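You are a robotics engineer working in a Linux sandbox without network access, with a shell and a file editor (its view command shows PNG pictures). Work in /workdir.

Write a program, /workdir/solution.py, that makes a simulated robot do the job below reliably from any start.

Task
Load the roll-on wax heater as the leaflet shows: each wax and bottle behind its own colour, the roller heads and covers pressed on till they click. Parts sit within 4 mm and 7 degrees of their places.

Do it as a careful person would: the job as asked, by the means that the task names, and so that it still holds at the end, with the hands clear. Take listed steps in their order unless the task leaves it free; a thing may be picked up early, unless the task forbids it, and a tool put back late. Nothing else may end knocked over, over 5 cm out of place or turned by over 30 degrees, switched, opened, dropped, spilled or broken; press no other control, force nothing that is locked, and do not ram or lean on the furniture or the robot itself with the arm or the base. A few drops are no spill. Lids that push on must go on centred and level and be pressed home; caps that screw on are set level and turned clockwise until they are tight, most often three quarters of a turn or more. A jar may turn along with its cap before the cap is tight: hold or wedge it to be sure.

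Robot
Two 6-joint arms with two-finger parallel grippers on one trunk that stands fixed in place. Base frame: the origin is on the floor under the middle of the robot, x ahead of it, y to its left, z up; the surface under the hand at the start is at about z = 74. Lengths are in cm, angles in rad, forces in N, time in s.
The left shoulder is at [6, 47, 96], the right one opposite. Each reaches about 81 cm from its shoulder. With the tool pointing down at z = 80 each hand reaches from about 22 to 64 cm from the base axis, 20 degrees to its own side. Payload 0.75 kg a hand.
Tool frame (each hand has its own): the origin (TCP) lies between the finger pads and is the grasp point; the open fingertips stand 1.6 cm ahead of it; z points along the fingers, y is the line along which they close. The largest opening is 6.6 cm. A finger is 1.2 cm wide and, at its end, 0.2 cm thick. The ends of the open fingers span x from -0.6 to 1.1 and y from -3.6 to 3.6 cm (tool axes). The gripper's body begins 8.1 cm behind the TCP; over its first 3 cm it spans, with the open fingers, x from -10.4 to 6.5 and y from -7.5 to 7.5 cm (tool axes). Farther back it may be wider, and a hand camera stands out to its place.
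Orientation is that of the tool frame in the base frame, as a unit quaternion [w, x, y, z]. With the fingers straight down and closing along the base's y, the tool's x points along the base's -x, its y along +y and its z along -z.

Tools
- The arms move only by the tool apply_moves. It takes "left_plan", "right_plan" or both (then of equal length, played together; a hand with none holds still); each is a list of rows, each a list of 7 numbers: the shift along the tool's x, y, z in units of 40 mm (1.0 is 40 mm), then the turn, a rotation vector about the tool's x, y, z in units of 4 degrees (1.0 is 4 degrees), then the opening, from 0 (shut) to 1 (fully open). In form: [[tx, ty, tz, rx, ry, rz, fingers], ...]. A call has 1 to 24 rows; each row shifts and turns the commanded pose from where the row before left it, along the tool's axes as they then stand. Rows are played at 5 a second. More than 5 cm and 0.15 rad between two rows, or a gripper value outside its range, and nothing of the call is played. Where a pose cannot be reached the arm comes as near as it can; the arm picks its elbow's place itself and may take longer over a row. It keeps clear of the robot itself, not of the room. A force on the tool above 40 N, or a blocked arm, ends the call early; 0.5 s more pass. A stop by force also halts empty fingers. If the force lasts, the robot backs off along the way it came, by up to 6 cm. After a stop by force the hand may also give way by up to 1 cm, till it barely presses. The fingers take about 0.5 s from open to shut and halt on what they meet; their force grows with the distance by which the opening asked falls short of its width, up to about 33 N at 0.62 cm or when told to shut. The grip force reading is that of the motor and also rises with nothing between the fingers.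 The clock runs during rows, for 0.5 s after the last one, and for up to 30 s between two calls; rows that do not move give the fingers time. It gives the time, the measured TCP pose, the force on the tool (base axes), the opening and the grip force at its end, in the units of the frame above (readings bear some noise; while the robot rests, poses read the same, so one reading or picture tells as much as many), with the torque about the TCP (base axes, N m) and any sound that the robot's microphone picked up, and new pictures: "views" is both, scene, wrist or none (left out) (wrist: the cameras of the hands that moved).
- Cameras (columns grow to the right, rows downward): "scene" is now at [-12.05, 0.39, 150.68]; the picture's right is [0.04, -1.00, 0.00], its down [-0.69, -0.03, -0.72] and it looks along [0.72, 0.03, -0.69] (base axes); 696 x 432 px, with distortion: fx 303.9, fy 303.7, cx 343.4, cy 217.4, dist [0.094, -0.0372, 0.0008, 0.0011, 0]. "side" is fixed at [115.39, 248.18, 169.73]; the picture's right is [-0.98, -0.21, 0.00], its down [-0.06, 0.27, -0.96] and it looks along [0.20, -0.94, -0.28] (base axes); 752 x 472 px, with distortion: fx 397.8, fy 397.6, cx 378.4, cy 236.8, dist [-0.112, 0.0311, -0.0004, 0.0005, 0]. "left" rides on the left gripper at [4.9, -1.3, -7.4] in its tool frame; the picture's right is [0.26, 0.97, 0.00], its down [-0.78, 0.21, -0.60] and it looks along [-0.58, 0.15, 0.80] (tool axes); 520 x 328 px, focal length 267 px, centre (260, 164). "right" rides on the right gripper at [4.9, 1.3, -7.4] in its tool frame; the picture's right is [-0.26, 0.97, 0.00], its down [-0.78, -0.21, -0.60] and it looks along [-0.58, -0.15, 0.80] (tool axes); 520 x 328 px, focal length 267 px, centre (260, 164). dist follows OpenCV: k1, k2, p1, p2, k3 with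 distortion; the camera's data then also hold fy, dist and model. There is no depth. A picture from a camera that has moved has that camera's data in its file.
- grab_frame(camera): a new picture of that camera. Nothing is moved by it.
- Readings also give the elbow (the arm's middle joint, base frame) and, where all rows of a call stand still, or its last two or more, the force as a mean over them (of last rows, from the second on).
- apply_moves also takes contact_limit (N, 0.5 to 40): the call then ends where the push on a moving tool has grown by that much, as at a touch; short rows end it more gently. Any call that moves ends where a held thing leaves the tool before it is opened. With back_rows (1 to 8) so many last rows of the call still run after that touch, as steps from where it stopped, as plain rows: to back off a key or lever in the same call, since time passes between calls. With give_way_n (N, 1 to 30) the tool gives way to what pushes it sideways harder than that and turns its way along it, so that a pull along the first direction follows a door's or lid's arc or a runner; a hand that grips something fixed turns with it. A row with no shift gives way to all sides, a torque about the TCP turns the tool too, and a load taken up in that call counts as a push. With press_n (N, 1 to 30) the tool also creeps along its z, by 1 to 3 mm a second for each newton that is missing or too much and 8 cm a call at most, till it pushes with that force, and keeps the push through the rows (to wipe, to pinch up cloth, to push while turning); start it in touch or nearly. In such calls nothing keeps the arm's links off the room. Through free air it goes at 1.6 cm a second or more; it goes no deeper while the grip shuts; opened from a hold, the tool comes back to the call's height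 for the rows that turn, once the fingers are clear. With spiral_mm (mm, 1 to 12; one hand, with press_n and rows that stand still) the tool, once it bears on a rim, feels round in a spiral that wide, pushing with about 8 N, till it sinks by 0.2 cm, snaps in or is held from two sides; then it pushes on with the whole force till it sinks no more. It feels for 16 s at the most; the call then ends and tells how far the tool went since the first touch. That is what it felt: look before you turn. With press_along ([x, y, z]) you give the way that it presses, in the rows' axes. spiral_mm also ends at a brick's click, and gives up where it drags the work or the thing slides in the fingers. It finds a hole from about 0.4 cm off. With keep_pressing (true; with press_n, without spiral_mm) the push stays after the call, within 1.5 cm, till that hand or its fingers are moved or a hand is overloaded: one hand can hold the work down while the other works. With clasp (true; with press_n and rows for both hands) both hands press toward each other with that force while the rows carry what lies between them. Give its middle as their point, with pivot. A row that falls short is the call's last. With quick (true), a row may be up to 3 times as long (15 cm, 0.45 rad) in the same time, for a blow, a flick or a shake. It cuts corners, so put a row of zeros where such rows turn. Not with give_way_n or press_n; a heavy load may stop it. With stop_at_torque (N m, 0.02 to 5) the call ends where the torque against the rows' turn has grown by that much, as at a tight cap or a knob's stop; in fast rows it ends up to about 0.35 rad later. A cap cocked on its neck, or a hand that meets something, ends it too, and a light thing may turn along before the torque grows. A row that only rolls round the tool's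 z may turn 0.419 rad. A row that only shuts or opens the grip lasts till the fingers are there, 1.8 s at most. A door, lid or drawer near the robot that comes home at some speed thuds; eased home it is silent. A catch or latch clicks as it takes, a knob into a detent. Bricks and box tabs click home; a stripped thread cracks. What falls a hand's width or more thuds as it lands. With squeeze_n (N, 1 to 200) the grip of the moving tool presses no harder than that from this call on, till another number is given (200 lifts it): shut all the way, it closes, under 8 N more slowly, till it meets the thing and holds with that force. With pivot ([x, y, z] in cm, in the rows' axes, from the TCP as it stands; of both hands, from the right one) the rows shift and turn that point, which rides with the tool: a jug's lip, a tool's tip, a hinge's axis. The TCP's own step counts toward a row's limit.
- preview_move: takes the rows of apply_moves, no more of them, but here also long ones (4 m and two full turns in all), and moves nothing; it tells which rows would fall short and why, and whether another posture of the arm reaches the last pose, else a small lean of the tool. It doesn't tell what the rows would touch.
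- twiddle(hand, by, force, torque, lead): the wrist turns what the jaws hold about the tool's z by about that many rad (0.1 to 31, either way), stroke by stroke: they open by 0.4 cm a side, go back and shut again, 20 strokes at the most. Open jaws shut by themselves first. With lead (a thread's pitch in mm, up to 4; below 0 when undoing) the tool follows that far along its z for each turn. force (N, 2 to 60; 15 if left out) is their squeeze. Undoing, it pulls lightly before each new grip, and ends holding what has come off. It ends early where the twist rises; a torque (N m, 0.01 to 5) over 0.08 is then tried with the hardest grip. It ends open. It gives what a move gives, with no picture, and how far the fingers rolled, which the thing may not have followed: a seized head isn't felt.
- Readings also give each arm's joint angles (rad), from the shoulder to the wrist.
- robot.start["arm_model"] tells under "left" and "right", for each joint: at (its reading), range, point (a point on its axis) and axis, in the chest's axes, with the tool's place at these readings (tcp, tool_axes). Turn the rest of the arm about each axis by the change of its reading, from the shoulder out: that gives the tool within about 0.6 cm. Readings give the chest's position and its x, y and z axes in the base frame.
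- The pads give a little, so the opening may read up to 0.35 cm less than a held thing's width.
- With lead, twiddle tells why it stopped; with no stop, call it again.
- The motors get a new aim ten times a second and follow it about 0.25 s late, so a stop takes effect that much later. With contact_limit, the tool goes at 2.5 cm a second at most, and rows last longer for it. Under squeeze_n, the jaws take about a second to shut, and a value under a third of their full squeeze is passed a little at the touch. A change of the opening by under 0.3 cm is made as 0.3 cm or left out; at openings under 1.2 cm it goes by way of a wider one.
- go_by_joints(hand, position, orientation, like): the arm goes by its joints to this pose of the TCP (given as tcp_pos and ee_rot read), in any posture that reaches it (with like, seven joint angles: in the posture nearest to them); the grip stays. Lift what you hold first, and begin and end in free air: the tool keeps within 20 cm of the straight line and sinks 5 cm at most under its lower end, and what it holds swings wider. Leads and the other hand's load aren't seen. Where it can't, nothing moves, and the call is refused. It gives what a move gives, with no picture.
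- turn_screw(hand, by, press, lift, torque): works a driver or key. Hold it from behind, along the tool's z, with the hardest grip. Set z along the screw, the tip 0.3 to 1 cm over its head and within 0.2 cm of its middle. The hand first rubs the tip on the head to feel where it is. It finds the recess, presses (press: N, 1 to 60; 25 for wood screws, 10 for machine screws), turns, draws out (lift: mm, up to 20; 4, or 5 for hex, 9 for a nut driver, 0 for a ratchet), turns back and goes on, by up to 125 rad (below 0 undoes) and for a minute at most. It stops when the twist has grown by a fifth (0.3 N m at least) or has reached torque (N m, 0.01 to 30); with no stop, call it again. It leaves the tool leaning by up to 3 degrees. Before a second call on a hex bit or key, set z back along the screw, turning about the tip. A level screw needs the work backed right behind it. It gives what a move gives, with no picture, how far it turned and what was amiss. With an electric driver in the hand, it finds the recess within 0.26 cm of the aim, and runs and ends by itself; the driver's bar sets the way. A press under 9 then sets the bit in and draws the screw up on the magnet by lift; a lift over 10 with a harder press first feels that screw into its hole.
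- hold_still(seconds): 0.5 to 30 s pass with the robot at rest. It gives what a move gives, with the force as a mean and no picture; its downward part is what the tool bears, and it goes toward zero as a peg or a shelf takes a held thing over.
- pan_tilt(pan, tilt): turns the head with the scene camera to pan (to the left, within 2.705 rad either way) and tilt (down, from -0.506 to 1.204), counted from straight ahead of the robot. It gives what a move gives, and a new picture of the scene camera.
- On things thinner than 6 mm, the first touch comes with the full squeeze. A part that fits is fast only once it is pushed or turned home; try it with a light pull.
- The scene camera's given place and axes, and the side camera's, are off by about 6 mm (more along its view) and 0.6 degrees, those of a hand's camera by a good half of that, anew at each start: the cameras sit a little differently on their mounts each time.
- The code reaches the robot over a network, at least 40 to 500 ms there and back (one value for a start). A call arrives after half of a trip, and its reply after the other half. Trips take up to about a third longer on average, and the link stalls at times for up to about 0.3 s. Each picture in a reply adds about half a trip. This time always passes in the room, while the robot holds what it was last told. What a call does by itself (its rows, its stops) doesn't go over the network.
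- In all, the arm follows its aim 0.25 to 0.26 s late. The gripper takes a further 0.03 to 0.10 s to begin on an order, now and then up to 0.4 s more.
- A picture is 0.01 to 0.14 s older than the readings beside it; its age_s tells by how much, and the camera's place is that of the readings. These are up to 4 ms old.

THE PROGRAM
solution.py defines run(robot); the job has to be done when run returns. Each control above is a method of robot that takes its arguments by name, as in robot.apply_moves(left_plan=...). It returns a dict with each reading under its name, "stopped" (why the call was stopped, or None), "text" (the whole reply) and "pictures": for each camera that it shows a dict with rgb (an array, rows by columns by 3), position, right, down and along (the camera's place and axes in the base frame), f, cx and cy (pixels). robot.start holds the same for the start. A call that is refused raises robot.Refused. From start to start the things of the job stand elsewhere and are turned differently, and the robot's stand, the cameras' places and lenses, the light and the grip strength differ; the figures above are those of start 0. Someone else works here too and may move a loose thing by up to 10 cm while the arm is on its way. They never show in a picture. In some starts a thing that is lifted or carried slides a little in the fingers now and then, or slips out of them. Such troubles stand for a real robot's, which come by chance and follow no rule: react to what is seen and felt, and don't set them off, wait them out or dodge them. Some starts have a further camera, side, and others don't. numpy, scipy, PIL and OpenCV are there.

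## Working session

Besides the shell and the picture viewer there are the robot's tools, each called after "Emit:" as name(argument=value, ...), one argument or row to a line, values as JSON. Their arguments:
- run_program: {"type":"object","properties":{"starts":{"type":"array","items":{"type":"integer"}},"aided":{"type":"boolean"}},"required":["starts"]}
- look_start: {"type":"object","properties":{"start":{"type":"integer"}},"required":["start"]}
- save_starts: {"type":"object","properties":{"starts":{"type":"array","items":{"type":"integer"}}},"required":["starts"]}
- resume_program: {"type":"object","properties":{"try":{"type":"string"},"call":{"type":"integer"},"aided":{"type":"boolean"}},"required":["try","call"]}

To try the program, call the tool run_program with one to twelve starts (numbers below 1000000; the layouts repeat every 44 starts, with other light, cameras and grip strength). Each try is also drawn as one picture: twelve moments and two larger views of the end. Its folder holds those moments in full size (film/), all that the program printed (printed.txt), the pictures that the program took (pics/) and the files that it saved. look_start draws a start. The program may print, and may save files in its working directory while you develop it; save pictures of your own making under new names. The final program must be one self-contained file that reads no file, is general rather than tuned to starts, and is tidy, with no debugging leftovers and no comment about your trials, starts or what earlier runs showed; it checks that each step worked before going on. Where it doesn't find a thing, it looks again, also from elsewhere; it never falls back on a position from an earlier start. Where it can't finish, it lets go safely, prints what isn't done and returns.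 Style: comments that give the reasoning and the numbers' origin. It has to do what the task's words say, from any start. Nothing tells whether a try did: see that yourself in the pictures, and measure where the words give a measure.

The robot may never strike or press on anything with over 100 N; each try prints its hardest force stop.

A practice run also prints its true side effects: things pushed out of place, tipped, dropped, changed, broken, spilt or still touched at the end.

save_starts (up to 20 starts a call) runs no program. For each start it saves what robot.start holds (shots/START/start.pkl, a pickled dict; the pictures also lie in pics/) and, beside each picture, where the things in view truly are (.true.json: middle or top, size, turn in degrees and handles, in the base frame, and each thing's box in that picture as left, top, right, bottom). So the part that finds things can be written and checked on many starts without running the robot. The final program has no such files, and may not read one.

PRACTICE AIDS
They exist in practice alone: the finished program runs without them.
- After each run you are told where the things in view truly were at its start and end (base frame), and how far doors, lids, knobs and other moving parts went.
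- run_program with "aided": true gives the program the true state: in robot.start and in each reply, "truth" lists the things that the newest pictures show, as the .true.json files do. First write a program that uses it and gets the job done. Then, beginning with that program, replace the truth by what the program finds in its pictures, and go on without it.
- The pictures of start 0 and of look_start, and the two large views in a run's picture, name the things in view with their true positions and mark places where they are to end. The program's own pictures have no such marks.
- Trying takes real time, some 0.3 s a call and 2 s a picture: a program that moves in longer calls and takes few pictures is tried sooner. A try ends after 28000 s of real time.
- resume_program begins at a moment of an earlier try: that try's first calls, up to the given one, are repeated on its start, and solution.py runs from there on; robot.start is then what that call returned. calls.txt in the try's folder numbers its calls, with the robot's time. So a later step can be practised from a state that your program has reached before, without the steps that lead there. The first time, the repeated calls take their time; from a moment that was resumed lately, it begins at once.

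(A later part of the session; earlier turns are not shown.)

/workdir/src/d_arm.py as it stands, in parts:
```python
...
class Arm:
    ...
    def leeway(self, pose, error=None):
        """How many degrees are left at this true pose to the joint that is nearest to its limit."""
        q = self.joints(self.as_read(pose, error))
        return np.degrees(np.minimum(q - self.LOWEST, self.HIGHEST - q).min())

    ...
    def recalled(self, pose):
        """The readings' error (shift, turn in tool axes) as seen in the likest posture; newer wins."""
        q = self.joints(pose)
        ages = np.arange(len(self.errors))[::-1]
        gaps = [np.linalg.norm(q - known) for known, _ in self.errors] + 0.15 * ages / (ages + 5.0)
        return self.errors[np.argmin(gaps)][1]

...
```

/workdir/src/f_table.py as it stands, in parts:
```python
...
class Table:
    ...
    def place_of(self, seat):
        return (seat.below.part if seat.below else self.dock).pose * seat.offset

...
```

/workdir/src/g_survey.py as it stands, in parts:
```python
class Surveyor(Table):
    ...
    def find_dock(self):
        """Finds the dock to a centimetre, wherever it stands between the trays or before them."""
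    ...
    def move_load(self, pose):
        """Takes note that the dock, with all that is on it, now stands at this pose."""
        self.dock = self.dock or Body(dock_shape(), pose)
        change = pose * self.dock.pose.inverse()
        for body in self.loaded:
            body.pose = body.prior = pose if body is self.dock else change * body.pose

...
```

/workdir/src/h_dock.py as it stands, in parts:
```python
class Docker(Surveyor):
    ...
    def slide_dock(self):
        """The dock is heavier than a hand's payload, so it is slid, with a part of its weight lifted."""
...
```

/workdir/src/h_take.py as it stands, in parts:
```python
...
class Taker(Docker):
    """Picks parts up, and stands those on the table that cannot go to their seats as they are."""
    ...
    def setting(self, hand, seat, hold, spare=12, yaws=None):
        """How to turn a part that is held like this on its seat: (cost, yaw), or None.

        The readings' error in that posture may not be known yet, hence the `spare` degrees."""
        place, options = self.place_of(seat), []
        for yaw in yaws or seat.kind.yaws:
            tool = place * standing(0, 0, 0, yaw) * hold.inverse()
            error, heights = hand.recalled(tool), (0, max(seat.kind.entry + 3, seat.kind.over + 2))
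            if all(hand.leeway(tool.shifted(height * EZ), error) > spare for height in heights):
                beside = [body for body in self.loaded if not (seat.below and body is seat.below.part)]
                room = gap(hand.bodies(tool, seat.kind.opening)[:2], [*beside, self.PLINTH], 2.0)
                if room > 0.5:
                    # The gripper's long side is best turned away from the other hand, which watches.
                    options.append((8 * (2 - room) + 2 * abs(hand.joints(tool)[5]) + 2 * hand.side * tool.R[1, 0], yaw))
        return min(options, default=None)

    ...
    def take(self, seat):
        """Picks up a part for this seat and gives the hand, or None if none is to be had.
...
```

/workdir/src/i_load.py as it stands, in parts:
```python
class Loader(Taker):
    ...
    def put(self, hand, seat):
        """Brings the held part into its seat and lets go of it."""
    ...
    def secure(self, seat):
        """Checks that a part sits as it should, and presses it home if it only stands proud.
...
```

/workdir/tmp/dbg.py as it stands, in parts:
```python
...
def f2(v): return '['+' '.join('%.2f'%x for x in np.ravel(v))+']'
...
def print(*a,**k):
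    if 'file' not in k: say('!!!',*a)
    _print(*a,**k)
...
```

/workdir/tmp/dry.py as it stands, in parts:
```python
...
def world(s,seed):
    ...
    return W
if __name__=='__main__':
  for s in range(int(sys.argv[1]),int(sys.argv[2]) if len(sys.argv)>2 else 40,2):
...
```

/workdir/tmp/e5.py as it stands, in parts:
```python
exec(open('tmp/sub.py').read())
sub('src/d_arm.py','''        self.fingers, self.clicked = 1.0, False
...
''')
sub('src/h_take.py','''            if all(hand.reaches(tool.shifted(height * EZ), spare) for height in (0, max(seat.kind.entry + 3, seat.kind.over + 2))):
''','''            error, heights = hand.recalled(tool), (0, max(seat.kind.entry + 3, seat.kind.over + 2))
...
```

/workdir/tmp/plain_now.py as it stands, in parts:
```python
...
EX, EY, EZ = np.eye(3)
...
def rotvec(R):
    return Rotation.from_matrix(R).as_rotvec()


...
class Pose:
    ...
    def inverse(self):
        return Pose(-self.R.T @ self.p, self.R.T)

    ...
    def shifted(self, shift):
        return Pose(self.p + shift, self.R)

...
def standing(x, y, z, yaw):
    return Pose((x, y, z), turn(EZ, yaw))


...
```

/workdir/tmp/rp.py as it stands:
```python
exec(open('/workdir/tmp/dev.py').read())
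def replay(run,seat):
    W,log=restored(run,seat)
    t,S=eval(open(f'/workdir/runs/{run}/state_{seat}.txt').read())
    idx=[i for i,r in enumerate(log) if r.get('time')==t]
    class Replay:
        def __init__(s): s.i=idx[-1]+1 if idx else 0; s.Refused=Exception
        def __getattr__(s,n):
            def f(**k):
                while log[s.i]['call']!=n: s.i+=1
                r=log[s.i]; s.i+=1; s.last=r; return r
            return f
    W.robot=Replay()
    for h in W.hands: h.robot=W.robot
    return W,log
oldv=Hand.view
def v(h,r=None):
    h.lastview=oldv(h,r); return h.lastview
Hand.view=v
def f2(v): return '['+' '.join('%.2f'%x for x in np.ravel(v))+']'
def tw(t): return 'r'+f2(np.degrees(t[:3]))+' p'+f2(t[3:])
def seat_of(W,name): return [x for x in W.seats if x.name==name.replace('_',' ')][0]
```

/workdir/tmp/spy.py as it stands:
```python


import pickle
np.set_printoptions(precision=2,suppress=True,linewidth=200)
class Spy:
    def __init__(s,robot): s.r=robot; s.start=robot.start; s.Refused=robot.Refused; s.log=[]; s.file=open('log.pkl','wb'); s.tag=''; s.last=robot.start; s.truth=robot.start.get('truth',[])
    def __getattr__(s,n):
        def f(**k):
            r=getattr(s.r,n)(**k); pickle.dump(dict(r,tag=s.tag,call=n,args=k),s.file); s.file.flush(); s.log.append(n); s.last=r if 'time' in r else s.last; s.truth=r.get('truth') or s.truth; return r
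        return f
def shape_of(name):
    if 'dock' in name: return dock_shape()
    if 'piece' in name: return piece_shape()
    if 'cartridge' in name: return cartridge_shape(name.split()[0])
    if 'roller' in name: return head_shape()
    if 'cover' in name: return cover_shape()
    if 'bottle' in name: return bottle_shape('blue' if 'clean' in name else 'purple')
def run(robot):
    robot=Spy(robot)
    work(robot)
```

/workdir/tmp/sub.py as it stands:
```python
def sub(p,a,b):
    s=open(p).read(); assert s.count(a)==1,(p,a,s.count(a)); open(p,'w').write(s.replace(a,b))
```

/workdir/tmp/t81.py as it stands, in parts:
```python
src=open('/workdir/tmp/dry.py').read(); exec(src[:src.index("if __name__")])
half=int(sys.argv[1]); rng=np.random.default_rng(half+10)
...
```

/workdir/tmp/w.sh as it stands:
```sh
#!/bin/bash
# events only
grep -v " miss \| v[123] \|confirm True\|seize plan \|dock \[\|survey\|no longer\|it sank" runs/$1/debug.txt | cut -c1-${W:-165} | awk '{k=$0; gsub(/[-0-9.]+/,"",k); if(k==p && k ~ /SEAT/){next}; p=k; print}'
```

```bash
cd /workdir; cat > tmp/t96.py <<'E'
src=open('/workdir/tmp/dry.py').read(); exec(src[:src.index("if __name__")])
old=Taker.setting
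def st(W,hand,seat,hold,spare=12,yaws=None):
    r=old(W,hand,seat,hold,spare,yaws)
    if W.verbose and (r or spare<5):
        place=W.place_of(seat); L=[]
        for yaw in yaws or seat.kind.yaws:
            t=place*standing(0,0,0,yaw)*hold.inverse(); e=hand.recalled(t)
            L.append((yaw,[round(hand.leeway(t.shifted(h*EZ),e)) for h in (0,5)],round(hand.leeway(t)),f2(np.degrees(rotvec(e[1])))))
        print('   spare',spare,'tilt %.1f'%np.degrees(np.arcsin(hold.R[0,2])),r,L)
    return r
Taker.setting=st
W=world(0,0); W.verbose=False
W.find_dock(); W.robot.thick=4.9; W.slide_dock(); W.move_load(W.home)
for k,seat in enumerate(W.seats[:3]):
    W.verbose=k==2; W.robot.thick=seat.kind.thickness-.1
    try: h=W.take(seat); print('taken'); W.put(h,seat); W.secure(seat)
    except Trouble as e: print(e)
E
python3 tmp/t96.py | cut -c1-220
```

```text
taken
taken
   spare 12 tilt -10.0 (np.float64(2.779899292905199), 0) [(0, [15, 14], 15, '[-0.94 2.94 1.14]'), (180, [-25, -25], -25, '[0.00 0.00 0.00]')]
   spare 9 tilt -10.0 (np.float64(2.779899292905199), 0) [(0, [15, 14], 12, '[-0.94 2.94 1.14]'), (180, [-25, -25], -25, '[0.00 0.00 0.00]')]
taken
   spare 2 tilt -10.0 (np.float64(2.779899292905199), 0) [(0, [15, 14], 12, '[-0.94 2.94 1.14]'), (180, [-25, -25], -25, '[0.00 0.00 0.00]')]
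   spare -1 tilt -8.4 None [(0, [1, -6], 9, '[-1.49 -0.60 1.37]')]
the hand piece cannot be brought to its seat in this grip
```

```bash
cd /workdir; cat > tmp/e6.py <<'E'
exec(open('tmp/sub.py').read())
sub('src/h_take.py','''        The readings' error in that posture may not be known yet, hence the `spare` degrees."""
''','''        The readings' error in that posture may not be known yet, hence the `spare` degrees.
        `yaws` are given where the hand is there already, so that its present error holds."""
''')
sub('src/h_take.py','''            error, heights = hand.recalled(tool), (0, max(seat.kind.entry + 3, seat.kind.over + 2))
''','''            error, heights = hand.error if yaws else hand.recalled(tool), (0, max(seat.kind.entry + 3, seat.kind.over + 2))
''')
E
python3 tmp/e6.py; timeout 560 tmp/both.sh tmp/dry.py 20 > tmp/dry.out 2>&1; cut -c1-200 tmp/dry.out; ./build.sh tmp/spy.py tmp/dbg.py tmp/x5.py; cat tmp/x5.py
```

```text
0 n14 l0 l0 l-10 r0 r18 r0 r0 r0 r-10 l-18 l0 l0 l-10 r10 | calls 367 rows 2966 34s
2 n14 l0 l0 l10 r0 r25 r0 r0 r0 r18 l-18 l0 l0 l-10 r10 | calls 387 rows 3192 39s
4 n14 l0 l0 l-18 r0 r18 r0 r0 r0 r-18 l-18 l0 l0 l-10 r10 | calls 380 rows 3087 37s
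6 n14 l0 l0 l-10 r0 r18 r0 r0 r0 r-10 l-18 l0 l0 l-10 r10 | calls 367 rows 3036 32s
8 n14 l0 l0 l-10 r0 r25 r0 r0 r0 r18 l-18 l0 l0 l-10 r10 | calls 381 rows 3029 31s
10 n14 l0 l0 l10 r0 r25 r0 r0 r0 r-18 l18 l0 l0 l10 r-10 | calls 385 rows 3138 34s
12 n14 l0 l0 l-18 r0 r-18 r0 r0 r0 r-10 l-18 l0 l0 l10 r10 | calls 369 rows 3019 31s
14 n14 l0 l0 l-10 r0 r-18 r0 r0 r0 r-10 l-18 l0 l0 l10 r10 | calls 368 rows 3003 32s
16 n14 l0 l0 l-10 r0 r25 r0 r0 r0 r18 l-18 l0 l0 l10 r10 | calls 366 rows 2989 32s
18 n14 l0 l0 l-10 r0 r18 r0 r0 r0 r-10 l-18 l0 l0 l10 r-10 | calls 382 rows 3096 33s
1 n14 l0 l0 l-10 r0 r25 r0 r0 r0 r18 l-18 l0 l0 l10 r-10 | calls 371 rows 2996 35s
3 n14 l0 l0 l10 r0 r25 r0 r0 r0 r18 l18 l0 l0 l10 r-10 | calls 382 rows 3108 36s
5 n14 l0 l0 l-10 r0 r25 r0 r0 r0 r-18 l-18 l0 l0 l-10 r10 | calls 383 rows 3105 35s
7 n14 l0 l0 l-10 r0 r-18 r0 r0 r0 r-18 l-18 l0 l0 l-10 r10 | calls 368 rows 2935 32s
9 n14 l0 l0 l18 r0 r18 r0 r0 r0 r-18 l-25 l0 l0 l10 r10 | calls 369 rows 3028 31s
11 n14 l0 l0 l18 r0 r25 r0 r0 r0 r-18 l-18 l0 l0 l10 r10 | calls 383 rows 3213 37s
13 n14 l0 l0 l-18 r0 r18 r0 r0 r0 r-18 l10 l0 l0 l-10 r10 | calls 381 rows 3079 34s
15 n14 l0 l0 l18 r0 r25 r0 r0 r0 r-18 l18 l0 l0 l-10 r10 | calls 385 rows 3160 35s
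17 n14 l0 l0 l-10 r0 r18 r0 r0 r0 r18 l-18 l0 l0 l10 r-10 | calls 385 rows 3146 34s
19 n14 l0 l0 l-10 r0 r18 r0 r0 r0 r18 l-18 l0 l0 l-10 r-10 | calls 368 rows 2985 34s
NSEATS=14; STOP=False
```

Emit:
run_program(
  starts=[4418,4431,4433,4426,4414,4432,4419,4428],
  aided=true,
)

```text
start 4418: the program ran to its end; ended at 5342 s after 1066 calls; force stops 0; side effects: none; picture: runs/043_start4418/film.png
truly, at the start (base frame, cm): wax heater dock middle [54.0, 0.9, 75.7], turned 143.0 degrees; wax hand piece middle [56.1, 41.7, 78.7], turned -94.0 degrees; honey wax cartridge middle [63.4, -33.6, 79.7], turned -83.0 degrees; wax hand piece middle [63.0, 41.7, 78.7], turned -91.0 degrees; rose wax cartridge middle [70.3, -33.4, 79.7], turned -87.0 degrees; wax hand piece middle [69.9, 41.7, 78.7], turned -88.0 degrees; aloe wax cartridge middle [56.5, -33.8, 79.7], turned -91.0 degrees; wax cleanser bottle middle [49.2, 42.0, 79.2], turned -100.0 degrees; wax oil bottle middle [49.6, -34.4, 79.2], turned -78.0 degrees; roller head middle [49.3, -23.4, 75.8], turned -93.0 degrees; heater cover middle [49.2, 31.0, 77.4], turned -86.0 degrees; roller head middle [56.2, -23.1, 75.8], turned -87.0 degrees; heater cover middle [56.1, 31.0, 77.4], turned -91.0 degrees; roller head middle [63.1, -22.9, 75.8], turned -81.0 degrees; heater cover middle [63.0, 31.0, 77.4], turned -96.0 degrees; heater tray middle [59.5, 36.5, 74.6], turned -90.0 degrees
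truly, at the end (base frame, cm): wax heater dock middle [27.9, 1.1, 75.7], turned -90.0 degrees; wax hand piece middle [28.6, 9.1, 79.6], turned 90.0 degrees; honey wax cartridge middle [28.6, 9.1, 81.2], turned -89.0 degrees; wax hand piece middle [28.7, 1.0, 79.6], turned 90.0 degrees; rose wax cartridge middle [28.7, 1.0, 81.2], turned -90.0 degrees; wax hand piece middle [28.7, -7.0, 79.6], turned -90.0 degrees; aloe wax cartridge middle [28.7, -7.0, 81.2], turned -90.0 degrees; wax cleanser bottle middle [28.6, 15.7, 80.2], turned -9.0 degrees; wax oil bottle middle [28.6, -13.5, 80.2], turned -47.0 degrees; roller head middle [28.7, -7.0, 87.1], turned -89.0 degrees; heater cover middle [28.7, -7.0, 86.2], turned -90.0 degrees; roller head middle [37.9, -1.7, 75.2], turned 48.0 degrees; heater cover middle [28.7, 1.0, 86.2], turned -90.0 degrees; roller head middle [28.7, 1.0, 87.2], turned 90.0 degrees; heater cover middle [63.0, 31.0, 77.4], turned -95.0 degrees
rose roller head: the right arm: stopped in row 10 (right hand): the held thing left the tool
honey roller head: no such part is in sight and within reach
purple bottle: the part has left the fingers (opening 2.1 cm)
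honey roller head: no such part is in sight and within reach
not done: ['honey roller head', 'honey cover'] rss MB 807

start 4431: the program ran to its end; ended at 2709 s after 769 calls; force stops 0; side effects: none; picture: runs/043_start4431/film.png
truly, at the start (base frame, cm): wax heater dock middle [56.0, 3.8, 75.7], turned -85.0 degrees; wax hand piece middle [56.6, 41.9, 78.7], turned -96.0 degrees; honey wax cartridge middle [63.0, -34.0, 79.7], turned -85.0 degrees; wax hand piece middle [63.5, 41.7, 78.7], turned -93.0 degrees; rose wax cartridge middle [69.9, -34.0, 79.7], turned -89.0 degrees; wax hand piece middle [70.4, 41.4, 78.7], turned -90.0 degrees; aloe wax cartridge middle [56.1, -34.0, 79.7], turned -93.0 degrees; wax cleanser bottle middle [49.7, 42.4, 79.2], turned -102.0 degrees; wax oil bottle middle [49.2, -34.3, 79.2], turned -80.0 degrees; roller head middle [49.2, -23.3, 75.8], turned -95.0 degrees; heater cover middle [49.4, 31.4, 77.4], turned -88.0 degrees; roller head middle [56.1, -23.3, 75.8], turned -89.0 degrees; heater cover middle [56.3, 31.2, 77.4], turned -93.0 degrees; roller head middle [63.0, -23.3, 75.8], turned -83.0 degrees; heater cover middle [63.2, 31.0, 77.4], turned -98.0 degrees; wax tray middle [59.5, -28.5, 74.6], turned -90.0 degrees
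truly, at the end (base frame, cm): wax heater dock middle [27.8, 0.7, 75.7], turned -90.0 degrees; wax hand piece middle [28.5, 8.8, 79.6], turned 90.0 degrees; honey wax cartridge middle [33.5, 11.8, 76.6], turned -176.0 degrees; wax hand piece middle [28.6, 0.7, 79.6], turned 90.0 degrees; rose wax cartridge middle [28.7, 0.6, 81.2], turned -90.0 degrees; wax hand piece middle [28.7, -7.3, 79.6], turned 90.0 degrees; aloe wax cartridge middle [28.7, -7.4, 81.2], turned -89.0 degrees; wax cleanser bottle middle [28.6, 15.4, 80.2], turned -11.0 degrees; wax oil bottle middle [28.7, -13.9, 80.2], turned 79.0 degrees; roller head middle [28.8, -7.3, 87.1], turned -90.0 degrees; heater cover middle [28.7, -7.3, 86.2], turned -90.0 degrees; roller head middle [28.7, 0.6, 87.1], turned -91.0 degrees; heater cover middle [28.6, 0.7, 86.2], turned -90.0 degrees; roller head middle [63.0, -23.3, 75.8], turned -83.0 degrees; heater cover middle [63.2, 31.0, 77.4], turned -98.0 degrees
honey cartridge: the right arm: stopped in row 8 (right hand): the held thing left the tool
honey cartridge: no such part is in sight and within reach
purple bottle: the bottle cannot be brought to its seat in this grip
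honey cartridge: no such part is in sight and within reach
not done: ['honey cartridge', 'honey roller head', 'honey cover'] rss MB 875

start 4433: the program ran to its end; ended at 1284 s after 491 calls; force stops 0; side effects: none; picture: runs/043_start4433/film.png
truly, at the start (base frame, cm): wax heater dock middle [54.6, 4.5, 75.7], turned -90.0 degrees; wax hand piece middle [56.7, 42.0, 78.7], turned -94.0 degrees; honey wax cartridge middle [62.1, -33.8, 79.7], turned -71.0 degrees; wax hand piece middle [63.6, 42.0, 78.7], turned -91.0 degrees; rose wax cartridge middle [68.7, -32.1, 79.7], turned -75.0 degrees; wax hand piece middle [70.5, 42.0, 78.7], turned -88.0 degrees; aloe wax cartridge middle [55.4, -35.5, 79.7], turned -79.0 degrees; wax cleanser bottle middle [49.8, 42.3, 79.2], turned -100.0 degrees; wax oil bottle middle [48.8, -37.5, 79.2], turned -66.0 degrees; roller head middle [46.0, -26.8, 75.8], turned -81.0 degrees; heater cover middle [49.8, 31.3, 77.4], turned -86.0 degrees; roller head middle [52.7, -25.1, 75.8], turned -75.0 degrees; heater cover middle [56.7, 31.3, 77.4], turned -91.0 degrees; roller head middle [59.4, -23.4, 75.8], turned -69.0 degrees; heater cover middle [63.6, 31.3, 77.4], turned -96.0 degrees
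truly, at the end (base frame, cm): wax heater dock middle [27.6, 0.0, 75.7], turned -89.0 degrees; wax hand piece middle [28.3, 8.0, 79.6], turned 91.0 degrees; honey wax cartridge middle [28.4, 8.0, 81.2], turned 91.0 degrees; wax hand piece middle [28.5, 0.0, 79.6], turned 91.0 degrees; rose wax cartridge middle [28.5, 0.0, 81.2], turned -89.0 degrees; wax hand piece middle [28.6, -8.0, 79.6], turned -89.0 degrees; aloe wax cartridge middle [28.5, -8.1, 81.2], turned -89.0 degrees; wax cleanser bottle middle [28.1, 14.7, 80.2], turned 172.0 degrees; wax oil bottle middle [28.8, -14.6, 80.2], turned -170.0 degrees; roller head middle [28.6, -8.1, 87.1], turned -89.0 degrees; heater cover middle [28.6, -8.0, 86.2], turned -89.0 degrees; roller head middle [28.5, 0.1, 87.2], turned -90.0 degrees; heater cover middle [28.5, 0.0, 86.2], turned -89.0 degrees; roller head middle [28.4, 8.0, 87.2], turned 92.0 degrees; heater cover middle [28.3, 8.0, 86.2], turned -89.0 degrees
not done: [] rss MB 384

start 4426: the program ran to its end; ended at 1243 s after 485 calls; force stops 0; side effects: none; picture: runs/043_start4426/film.png
truly, at the start (base frame, cm): wax heater dock middle [52.3, 14.0, 75.7], turned -71.0 degrees; wax hand piece middle [46.2, 51.0, 78.7], turned -90.0 degrees; honey wax cartridge middle [58.1, -24.0, 79.7], turned -85.0 degrees; wax hand piece middle [53.1, 51.5, 78.7], turned -87.0 degrees; rose wax cartridge middle [65.0, -24.0, 79.7], turned -89.0 degrees; wax hand piece middle [60.0, 52.0, 78.7], turned -84.0 degrees; aloe wax cartridge middle [51.2, -23.9, 79.7], turned -93.0 degrees; wax cleanser bottle middle [39.3, 50.8, 79.2], turned -96.0 degrees; wax oil bottle middle [44.3, -24.2, 79.2], turned -80.0 degrees; roller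 head middle [44.3, -13.2, 75.8], turned -95.0 degrees; heater cover middle [40.1, 39.8, 77.4], turned -82.0 degrees; roller head middle [51.2, -13.2, 75.8], turned -89.0 degrees; heater cover middle [47.0, 40.3, 77.4], turned -87.0 degrees; roller head middle [58.1, -13.3, 75.8], turned -83.0 degrees; heater cover middle [53.8, 40.8, 77.4], turned -92.0 degrees; heater tray middle [50.0, 46.1, 74.6], turned -86.0 degrees
truly, at the end (base frame, cm): wax heater dock middle [28.0, 0.8, 75.7], turned -88.0 degrees; wax hand piece middle [28.8, 0.9, 79.6], turned 92.0 degrees; honey wax cartridge middle [28.5, 8.9, 81.2], turned -87.0 degrees; wax hand piece middle [28.6, 8.9, 79.6], turned 93.0 degrees; rose wax cartridge middle [28.8, 0.8, 81.2], turned 92.0 degrees; wax hand piece middle [29.2, -7.2, 79.6], turned 92.0 degrees; aloe wax cartridge middle [29.2, -7.1, 81.2], turned -88.0 degrees; wax cleanser bottle middle [28.4, 15.5, 80.2], turned -5.0 degrees; wax oil bottle middle [29.2, -13.8, 80.2], turned 152.0 degrees; roller head middle [29.2, -7.1, 87.1], turned -89.0 degrees; heater cover middle [29.2, -7.2, 86.2], turned -88.0 degrees; roller head middle [28.8, 0.8, 87.2], turned -88.0 degrees; heater cover middle [28.8, 0.9, 86.2], turned -87.0 degrees; roller head middle [28.5, 8.9, 87.1], turned -87.0 degrees; heater cover middle [28.6, 8.9, 86.2], turned -87.0 degrees; heater tray middle [50.0, 46.1, 74.6], turned -86.0 degrees
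not done: [] rss MB 334

start 4414: the program ran to its end; ended at 8116 s after 1593 calls; force stops 0; side effects: none; picture: runs/043_start4414/film.png
truly, at the start (base frame, cm): wax heater dock middle [54.3, 14.2, 75.7], turned -99.0 degrees; wax hand piece middle [51.1, 51.7, 78.7], turned -94.0 degrees; honey wax cartridge middle [58.0, -24.0, 79.7], turned -85.0 degrees; wax hand piece middle [58.0, 51.7, 78.7], turned -91.0 degrees; rose wax cartridge middle [64.9, -24.0, 79.7], turned -89.0 degrees; wax hand piece middle [64.9, 51.7, 78.7], turned -88.0 degrees; aloe wax cartridge middle [51.1, -24.0, 79.7], turned -93.0 degrees; wax cleanser bottle middle [44.2, 52.0, 79.2], turned -100.0 degrees; wax oil bottle middle [44.2, -24.3, 79.2], turned -80.0 degrees; roller head middle [44.2, -13.3, 75.8], turned -95.0 degrees; heater cover middle [44.2, 41.0, 77.4], turned -86.0 degrees; roller head middle [51.1, -13.3, 75.8], turned -89.0 degrees; heater cover middle [51.1, 41.0, 77.4], turned -91.0 degrees; roller head middle [58.0, -13.3, 75.8], turned -83.0 degrees; heater cover middle [58.0, 41.0, 77.4], turned -96.0 degrees; wax tray middle [54.5, -18.5, 74.6], turned -90.0 degrees
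truly, at the end (base frame, cm): wax heater dock middle [28.0, 1.1, 75.7], turned -87.0 degrees; wax hand piece middle [34.0, 37.1, 75.9], turned -97.0 degrees; honey wax cartridge middle [28.7, 9.5, 80.7], turned -85.0 degrees; wax hand piece middle [28.9, 1.2, 79.6], turned 93.0 degrees; rose wax cartridge middle [28.9, 1.1, 81.2], turned 93.0 degrees; wax hand piece middle [29.2, -6.9, 79.6], turned 92.0 degrees; aloe wax cartridge middle [29.2, -7.0, 81.2], turned -88.0 degrees; wax cleanser bottle middle [28.1, 15.8, 80.2], turned -16.0 degrees; wax oil bottle middle [29.4, -13.4, 80.2], turned 59.0 degrees; roller head middle [29.2, -6.9, 87.2], turned 94.0 degrees; heater cover middle [43.6, 39.3, 77.4], turned -64.0 degrees; roller head middle [28.9, 1.1, 87.1], turned -86.0 degrees; heater cover middle [29.2, -6.9, 86.2], turned 93.0 degrees; roller head middle [18.1, 7.4, 75.1], turned -88.0 degrees; heater cover middle [28.9, 1.2, 86.2], turned -87.0 degrees; heater tray middle [54.5, 46.5, 74.6], turned -90.0 degrees
honey cartridge: the cartridge does not go in
honey cartridge: the part has left the fingers (opening 3.7 cm)
honey cartridge: the left arm: stopped in row 4 (left hand): the held thing left the tool
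honey cartridge: the left arm: stopped in row 24 (left hand): the arm was blocked
honey cartridge: a part is no longer where it was
rose cartridge: the left hand has no free way
rose cartridge: the left hand has no free way
rose roller head: the left hand has no free way
honey roller head: the roller head does not sit as it should
honey roller head: a part is no longer where it was
looking for a part: the right hand has no free way
honey roller head: no such part is in sight and within reach
aloe cover: a part is no longer where it was
purple bottle: the bottle cannot be brought to its seat in this grip
purple bottle: the bottle cannot be brought to its seat in this grip
purple bottle: the bottle cannot be brought to its seat in this grip
purple bottle: the bottle cannot be brought to its seat in this grip
purple bottle: the bottle cannot be brought to its seat in this grip
purple bottle: the bottle cannot be brought to its seat in this grip
purple bottle: the bottle cannot be brought to its seat in this grip
looking for a part: the right hand has no free way
honey roller head: no such part is in sight and within reach
not done: ['honey roller head', 'honey cover'] rss MB 840

start 4432: the program ran to its end; ended at 1382 s after 499 calls; force stops 0; side effects: none; picture: runs/043_start4432/film.png
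truly, at the start (base frame, cm): wax heater dock middle [50.4, 10.6, 75.7], turned -163.0 degrees; wax hand piece middle [50.4, 51.5, 78.7], turned -89.0 degrees; honey wax cartridge middle [58.0, -24.0, 79.7], turned -85.0 degrees; wax hand piece middle [57.3, 52.1, 78.7], turned -86.0 degrees; rose wax cartridge middle [64.9, -24.0, 79.7], turned -89.0 degrees; wax hand piece middle [64.2, 52.7, 78.7], turned -83.0 degrees; aloe wax cartridge middle [51.1, -24.0, 79.7], turned -93.0 degrees; wax cleanser bottle middle [43.5, 51.2, 79.2], turned -95.0 degrees; wax oil bottle middle [44.2, -24.3, 79.2], turned -80.0 degrees; roller head middle [44.2, -13.3, 75.8], turned -95.0 degrees; heater cover middle [44.5, 40.3, 77.4], turned -81.0 degrees; roller head middle [51.1, -13.3, 75.8], turned -89.0 degrees; heater cover middle [51.3, 40.9, 77.4], turned -86.0 degrees; roller head middle [58.0, -13.3, 75.8], turned -83.0 degrees; heater cover middle [58.2, 41.4, 77.4], turned -91.0 degrees; wax tray middle [54.5, -18.5, 74.6], turned -90.0 degrees
truly, at the end (base frame, cm): wax heater dock middle [28.2, 1.5, 75.7], turned -90.0 degrees; wax hand piece middle [29.1, 9.4, 79.6], turned 89.0 degrees; honey wax cartridge middle [29.2, 9.4, 81.2], turned -91.0 degrees; wax hand piece middle [29.1, 1.4, 79.6], turned 90.0 degrees; rose wax cartridge middle [29.1, 1.4, 81.2], turned -90.0 degrees; wax hand piece middle [29.0, -6.5, 79.6], turned 90.0 degrees; aloe wax cartridge middle [29.1, -6.5, 81.2], turned -90.0 degrees; wax cleanser bottle middle [29.0, 16.1, 80.2], turned -10.0 degrees; wax oil bottle middle [28.9, -13.2, 80.2], turned -23.0 degrees; roller head middle [29.2, -6.4, 87.2], turned -89.0 degrees; heater cover middle [29.0, -6.5, 86.2], turned -90.0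 degrees; roller head middle [29.1, 1.4, 87.2], turned -90.0 degrees; heater cover middle [29.1, 1.4, 86.2], turned -90.0 degrees; roller head middle [29.2, 9.4, 87.2], turned -91.0 degrees; heater cover middle [29.1, 9.4, 86.2], turned -91.0 degrees; heater tray middle [54.3, 46.6, 74.6], turned -85.0 degrees
honey cartridge: the right arm: stopped in row 5 (right hand): the held thing left the tool
not done: [] rss MB 346

start 4419: the program ran to its end; ended at 1310 s after 480 calls; force stops 0; side effects: none; picture: runs/043_start4419/film.png
truly, at the start (base frame, cm): wax heater dock middle [50.2, -5.4, 75.7], turned 128.0 degrees; wax hand piece middle [48.6, 32.3, 78.7], turned -100.0 degrees; honey wax cartridge middle [58.0, -44.0, 79.7], turned -85.0 degrees; wax hand piece middle [55.4, 31.6, 78.7], turned -97.0 degrees; rose wax cartridge middle [64.9, -44.0, 79.7], turned -89.0 degrees; wax hand piece middle [62.3, 30.8, 78.7], turned -94.0 degrees; aloe wax cartridge middle [51.1, -44.0, 79.7], turned -93.0 degrees; wax cleanser bottle middle [41.7, 33.4, 79.2], turned -106.0 degrees; wax oil bottle middle [44.2, -44.3, 79.2], turned -80.0 degrees; roller head middle [44.2, -33.3, 75.8], turned -95.0 degrees; heater cover middle [40.5, 22.5, 77.4], turned -92.0 degrees; roller head middle [51.1, -33.3, 75.8], turned -89.0 degrees; heater cover middle [47.4, 21.7, 77.4], turned -97.0 degrees; roller head middle [58.0, -33.3, 75.8], turned -83.0 degrees; heater cover middle [54.2, 20.9, 77.4], turned -102.0 degrees; wax tray middle [54.5, -38.5, 74.6], turned -90.0 degrees
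truly, at the end (base frame, cm): wax heater dock middle [27.9, -0.5, 75.7], turned -92.0 degrees; wax hand piece middle [29.1, 7.5, 79.6], turned -93.0 degrees; honey wax cartridge middle [29.1, 7.4, 81.2], turned 87.0 degrees; wax hand piece middle [28.7, -0.5, 79.6], turned -92.0 degrees; rose wax cartridge middle [28.7, -0.6, 81.2], turned -92.0 degrees; wax hand piece middle [28.5, -8.5, 79.6], turned 88.0 degrees; aloe wax cartridge middle [28.4, -8.5, 81.2], turned -92.0 degrees; wax cleanser bottle middle [29.2, 14.1, 80.2], turned 13.0 degrees; wax oil bottle middle [28.2, -15.1, 80.2], turned 15.0 degrees; roller head middle [28.5, -8.5, 87.2], turned -92.0 degrees; heater cover middle [28.5, -8.5, 86.2], turned -93.0 degrees; roller head middle [28.7, -0.6, 87.1], turned -93.0 degrees; heater cover middle [28.7, -0.5, 86.2], turned -92.0 degrees; roller head middle [29.1, 7.4, 87.1], turned 88.0 degrees; heater cover middle [29.1, 7.5, 86.2], turned -94.0 degrees; wax tray middle [54.5, -38.5, 74.6], turned -90.0 degrees
not done: [] rss MB 369

start 4428: the program ran to its end; ended at 1353 s after 507 calls; force stops 0; side effects: none; picture: runs/043_start4428/film.png
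truly, at the start (base frame, cm): wax heater dock middle [53.2, -3.7, 75.7], turned 139.0 degrees; wax hand piece middle [51.1, 31.7, 78.7], turned -94.0 degrees; honey wax cartridge middle [58.0, -44.0, 79.7], turned -85.0 degrees; wax hand piece middle [58.0, 31.7, 78.7], turned -91.0 degrees; rose wax cartridge middle [64.9, -44.0, 79.7], turned -89.0 degrees; wax hand piece middle [64.9, 31.7, 78.7], turned -88.0 degrees; aloe wax cartridge middle [51.1, -44.0, 79.7], turned -93.0 degrees; wax cleanser bottle middle [44.2, 32.0, 79.2], turned -100.0 degrees; wax oil bottle middle [44.2, -44.3, 79.2], turned -80.0 degrees; roller head middle [44.2, -33.3, 75.8], turned -95.0 degrees; heater cover middle [44.2, 21.0, 77.4], turned -86.0 degrees; roller head middle [51.1, -33.3, 75.8], turned -89.0 degrees; heater cover middle [51.1, 21.0, 77.4], turned -91.0 degrees; roller head middle [58.0, -33.3, 75.8], turned -83.0 degrees; heater cover middle [58.0, 21.0, 77.4], turned -96.0 degrees
truly, at the end (base frame, cm): wax heater dock middle [28.0, -0.1, 75.7], turned -89.0 degrees; wax hand piece middle [28.7, 7.9, 79.6], turned -89.0 degrees; honey wax cartridge middle [28.8, 7.8, 81.2], turned -89.0 degrees; wax hand piece middle [28.7, 0.0, 79.6], turned -89.0 degrees; rose wax cartridge middle [28.7, -0.1, 81.2], turned -89.0 degrees; wax hand piece middle [28.8, -8.0, 79.6], turned -89.0 degrees; aloe wax cartridge middle [28.8, -8.1, 81.2], turned -89.0 degrees; wax cleanser bottle middle [28.5, 14.6, 80.2], turned -6.0 degrees; wax oil bottle middle [28.9, -14.7, 80.2], turned -157.0 degrees; roller head middle [28.8, -8.1, 87.1], turned -89.0 degrees; heater cover middle [28.8, -8.0, 86.2], turned -89.0 degrees; roller head middle [28.7, -0.1, 87.1], turned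 -90.0 degrees; heater cover middle [28.7, 0.0, 86.2], turned -89.0 degrees; roller head middle [28.8, 7.8, 87.1], turned 90.0 degrees; heater cover middle [28.7, 7.9, 86.2], turned -90.0 degrees; wax tray middle [54.5, -38.5, 74.6], turned -90.0 degrees
not done: [] rss MB 365
```

```bash
cd /workdir; ls runs | tail -12; wc -l src/*; tmp/w.sh 043_start4418 | tail -40
```

```text
042_start4409
042_start4411
042_start4413
042_start4418
043_start4414
043_start4418
043_start4419
043_start4426
043_start4428
043_start4431
043_start4432
043_start4433
    74 src/a_geom.py
   167 src/b_parts.py
   146 src/b_shapes.py
   152 src/c_seek.py
   348 src/c_view.py
   235 src/d_arm.py
    64 src/e_eye.py
   159 src/f_table.py
   213 src/g_survey.py
   113 src/h_dock.py
   325 src/h_take.py
   280 src/i_load.py
    87 src/j_job.py
  2363 total
  #907-909 inspect [21.49 4.10 75.32] lean 111 sc 0.54 -> None true [28.7, 1.0, 87.2] tilt 2 yaw 90.0
  #912-914 inspect [62.41 27.12 76.69] lean 90 sc 0.45 -> None true [37.9, -1.7, 75.2] tilt 90 yaw 48.0
  #918-920 inspect [51.23 -16.06 76.69] lean 90 sc 0.51 -> None true [37.9, -1.7, 75.2] tilt 90 yaw 48.0
  #921-923 inspect [44.03 -28.92 76.70] lean 90 sc 0.50 -> None true [37.9, -1.7, 75.2] tilt 90 yaw 48.0
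  #926-928 inspect [66.42 26.44 75.31] lean 111 sc 0.48 -> None true [37.9, -1.7, 75.2] tilt 90 yaw 48.0
  #933-935 inspect [70.71 36.02 75.32] lean 111 sc 0.47 -> None true [37.9, -1.7, 75.2] tilt 90 yaw 48.0
  #939-941 inspect [43.64 39.08 75.32] lean 111 sc 0.47 -> None true [37.9, -1.7, 75.2] tilt 90 yaw 48.0
  #949-951 inspect [44.54 -32.49 75.32] lean 111 sc 0.52 -> None true [37.9, -1.7, 75.2] tilt 90 yaw 48.0
  #952-954 inspect [54.63 -40.88 76.71] lean 90 sc 0.56 -> None true [37.9, -1.7, 75.2] tilt 90 yaw 48.0
  #954-958 inspect [19.98 -55.67 75.32] lean 111 sc 0.47 -> None true [28.7, -7.0, 87.1] tilt 1 yaw -89.0
  #961-963 inspect [28.26 61.67 75.31] lean 111 sc 0.46 -> None true [28.7, 1.0, 87.2] tilt 2 yaw 90.0
  #964-966 inspect [50.59 62.09 75.31] lean 111 sc 0.56 -> None true [37.9, -1.7, 75.2] tilt 90 yaw 48.0
  #966-968 inspect [60.15 61.97 75.32] lean 111 sc 0.56 -> None true [37.9, -1.7, 75.2] tilt 90 yaw 48.0
  #968-970 inspect [67.81 61.90 75.31] lean 111 sc 0.56 -> None true [37.9, -1.7, 75.2] tilt 90 yaw 48.0
  #970-972 inspect [43.84 42.91 75.32] lean 111 sc 0.54 -> None true [37.9, -1.7, 75.2] tilt 90 yaw 48.0
  #973-975 inspect [35.06 61.67 75.31] lean 111 sc 0.57 -> None true [28.7, 1.0, 87.2] tilt 2 yaw 90.0
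  #975-977 inspect [47.28 61.61 75.32] lean 111 sc 0.52 -> None true [37.9, -1.7, 75.2] tilt 90 yaw 48.0
  #978-980 inspect [55.11 61.85 75.31] lean 111 sc 0.58 -> None true [37.9, -1.7, 75.2] tilt 90 yaw 48.0
  #980-982 inspect [73.93 61.79 75.31] lean 111 sc 0.52 -> None true [37.9, -1.7, 75.2] tilt 90 yaw 48.0
  #984-986 inspect [45.66 -56.51 75.52] lean 175 sc 0.51 -> None true [28.7, -7.0, 87.1] tilt 1 yaw -89.0
  #986-988 inspect [29.52 -56.62 75.56] lean 175 sc 0.48 -> None true [28.7, -7.0, 87.1] tilt 1 yaw -89.0
  #988-990 inspect [54.43 -56.76 76.71] lean 90 sc 0.45 -> None true [28.7, -7.0, 87.1] tilt 1 yaw -89.0
  #990-992 inspect [57.53 -56.76 76.71] lean 90 sc 0.46 -> None true [28.7, -7.0, 87.1] tilt 1 yaw -89.0
  #993-995 inspect [45.31 -37.27 75.32] lean 111 sc 0.62 -> None true [37.9, -1.7, 75.2] tilt 90 yaw 48.0
  #995-997 inspect [49.48 -41.94 75.31] lean 111 sc 0.46 -> None true [37.9, -1.7, 75.2] tilt 90 yaw 48.0
  #999-1001 inspect [59.04 -42.47 75.32] lean 111 sc 0.48 -> None true [37.9, -1.7, 75.2] tilt 90 yaw 48.0
  #1003-1007 inspect [37.80 -1.71 75.51] lean 175 sc 0.60 -> None true [37.9, -1.7, 75.2] tilt 90 yaw 48.0
  #1007-1010 inspect [43.26 27.60 75.31] lean 111 sc 0.48 -> None true [37.9, -1.7, 75.2] tilt 90 yaw 48.0
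  #1017-1019 inspect [59.73 26.16 76.70] lean 90 sc 0.46 -> None true [37.9, -1.7, 75.2] tilt 90 yaw 48.0
  #1022-1024 inspect [43.86 -22.46 75.31] lean 111 sc 0.51 -> None true [37.9, -1.7, 75.2] tilt 90 yaw 48.0
  #1027-1029 inspect [72.15 27.23 75.31] lean 111 sc 0.47 -> None true [37.9, -1.7, 75.2] tilt 90 yaw 48.0
  #1035-1037 inspect [67.52 32.74 76.70] lean 90 sc 0.51 -> None true [37.9, -1.7, 75.2] tilt 90 yaw 48.0
  #1043-1045 inspect [72.79 -37.03 75.31] lean 111 sc 0.47 -> None true [37.9, -1.7, 75.2] tilt 90 yaw 48.0
  #1047-1049 inspect [69.84 29.38 75.54] lean 175 sc 0.49 -> None true [37.9, -1.7, 75.2] tilt 90 yaw 48.0
  #1051-1053 inspect [49.32 49.19 75.31] lean 111 sc 0.54 -> None true [37.9, -1.7, 75.2] tilt 90 yaw 48.0
  #1053-1055 inspect [44.41 32.00 75.60] lean 0 sc 0.51 -> None true [37.9, -1.7, 75.2] tilt 90 yaw 48.0
  #1055-1057 inspect [72.57 44.79 75.31] lean 111 sc 0.46 -> None true [37.9, -1.7, 75.2] tilt 90 yaw 48.0
  #1061-1063 inspect [50.52 -41.90 75.30] lean 111 sc 0.46 -> None true [37.9, -1.7, 75.2] tilt 90 yaw 48.0
  #1063-1065 inspect [57.71 -41.92 75.31] lean 111 sc 0.45 -> None true [37.9, -1.7, 75.2] tilt 90 yaw 48.0
!!! honey roller head: no such part is in sight and within reach
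```

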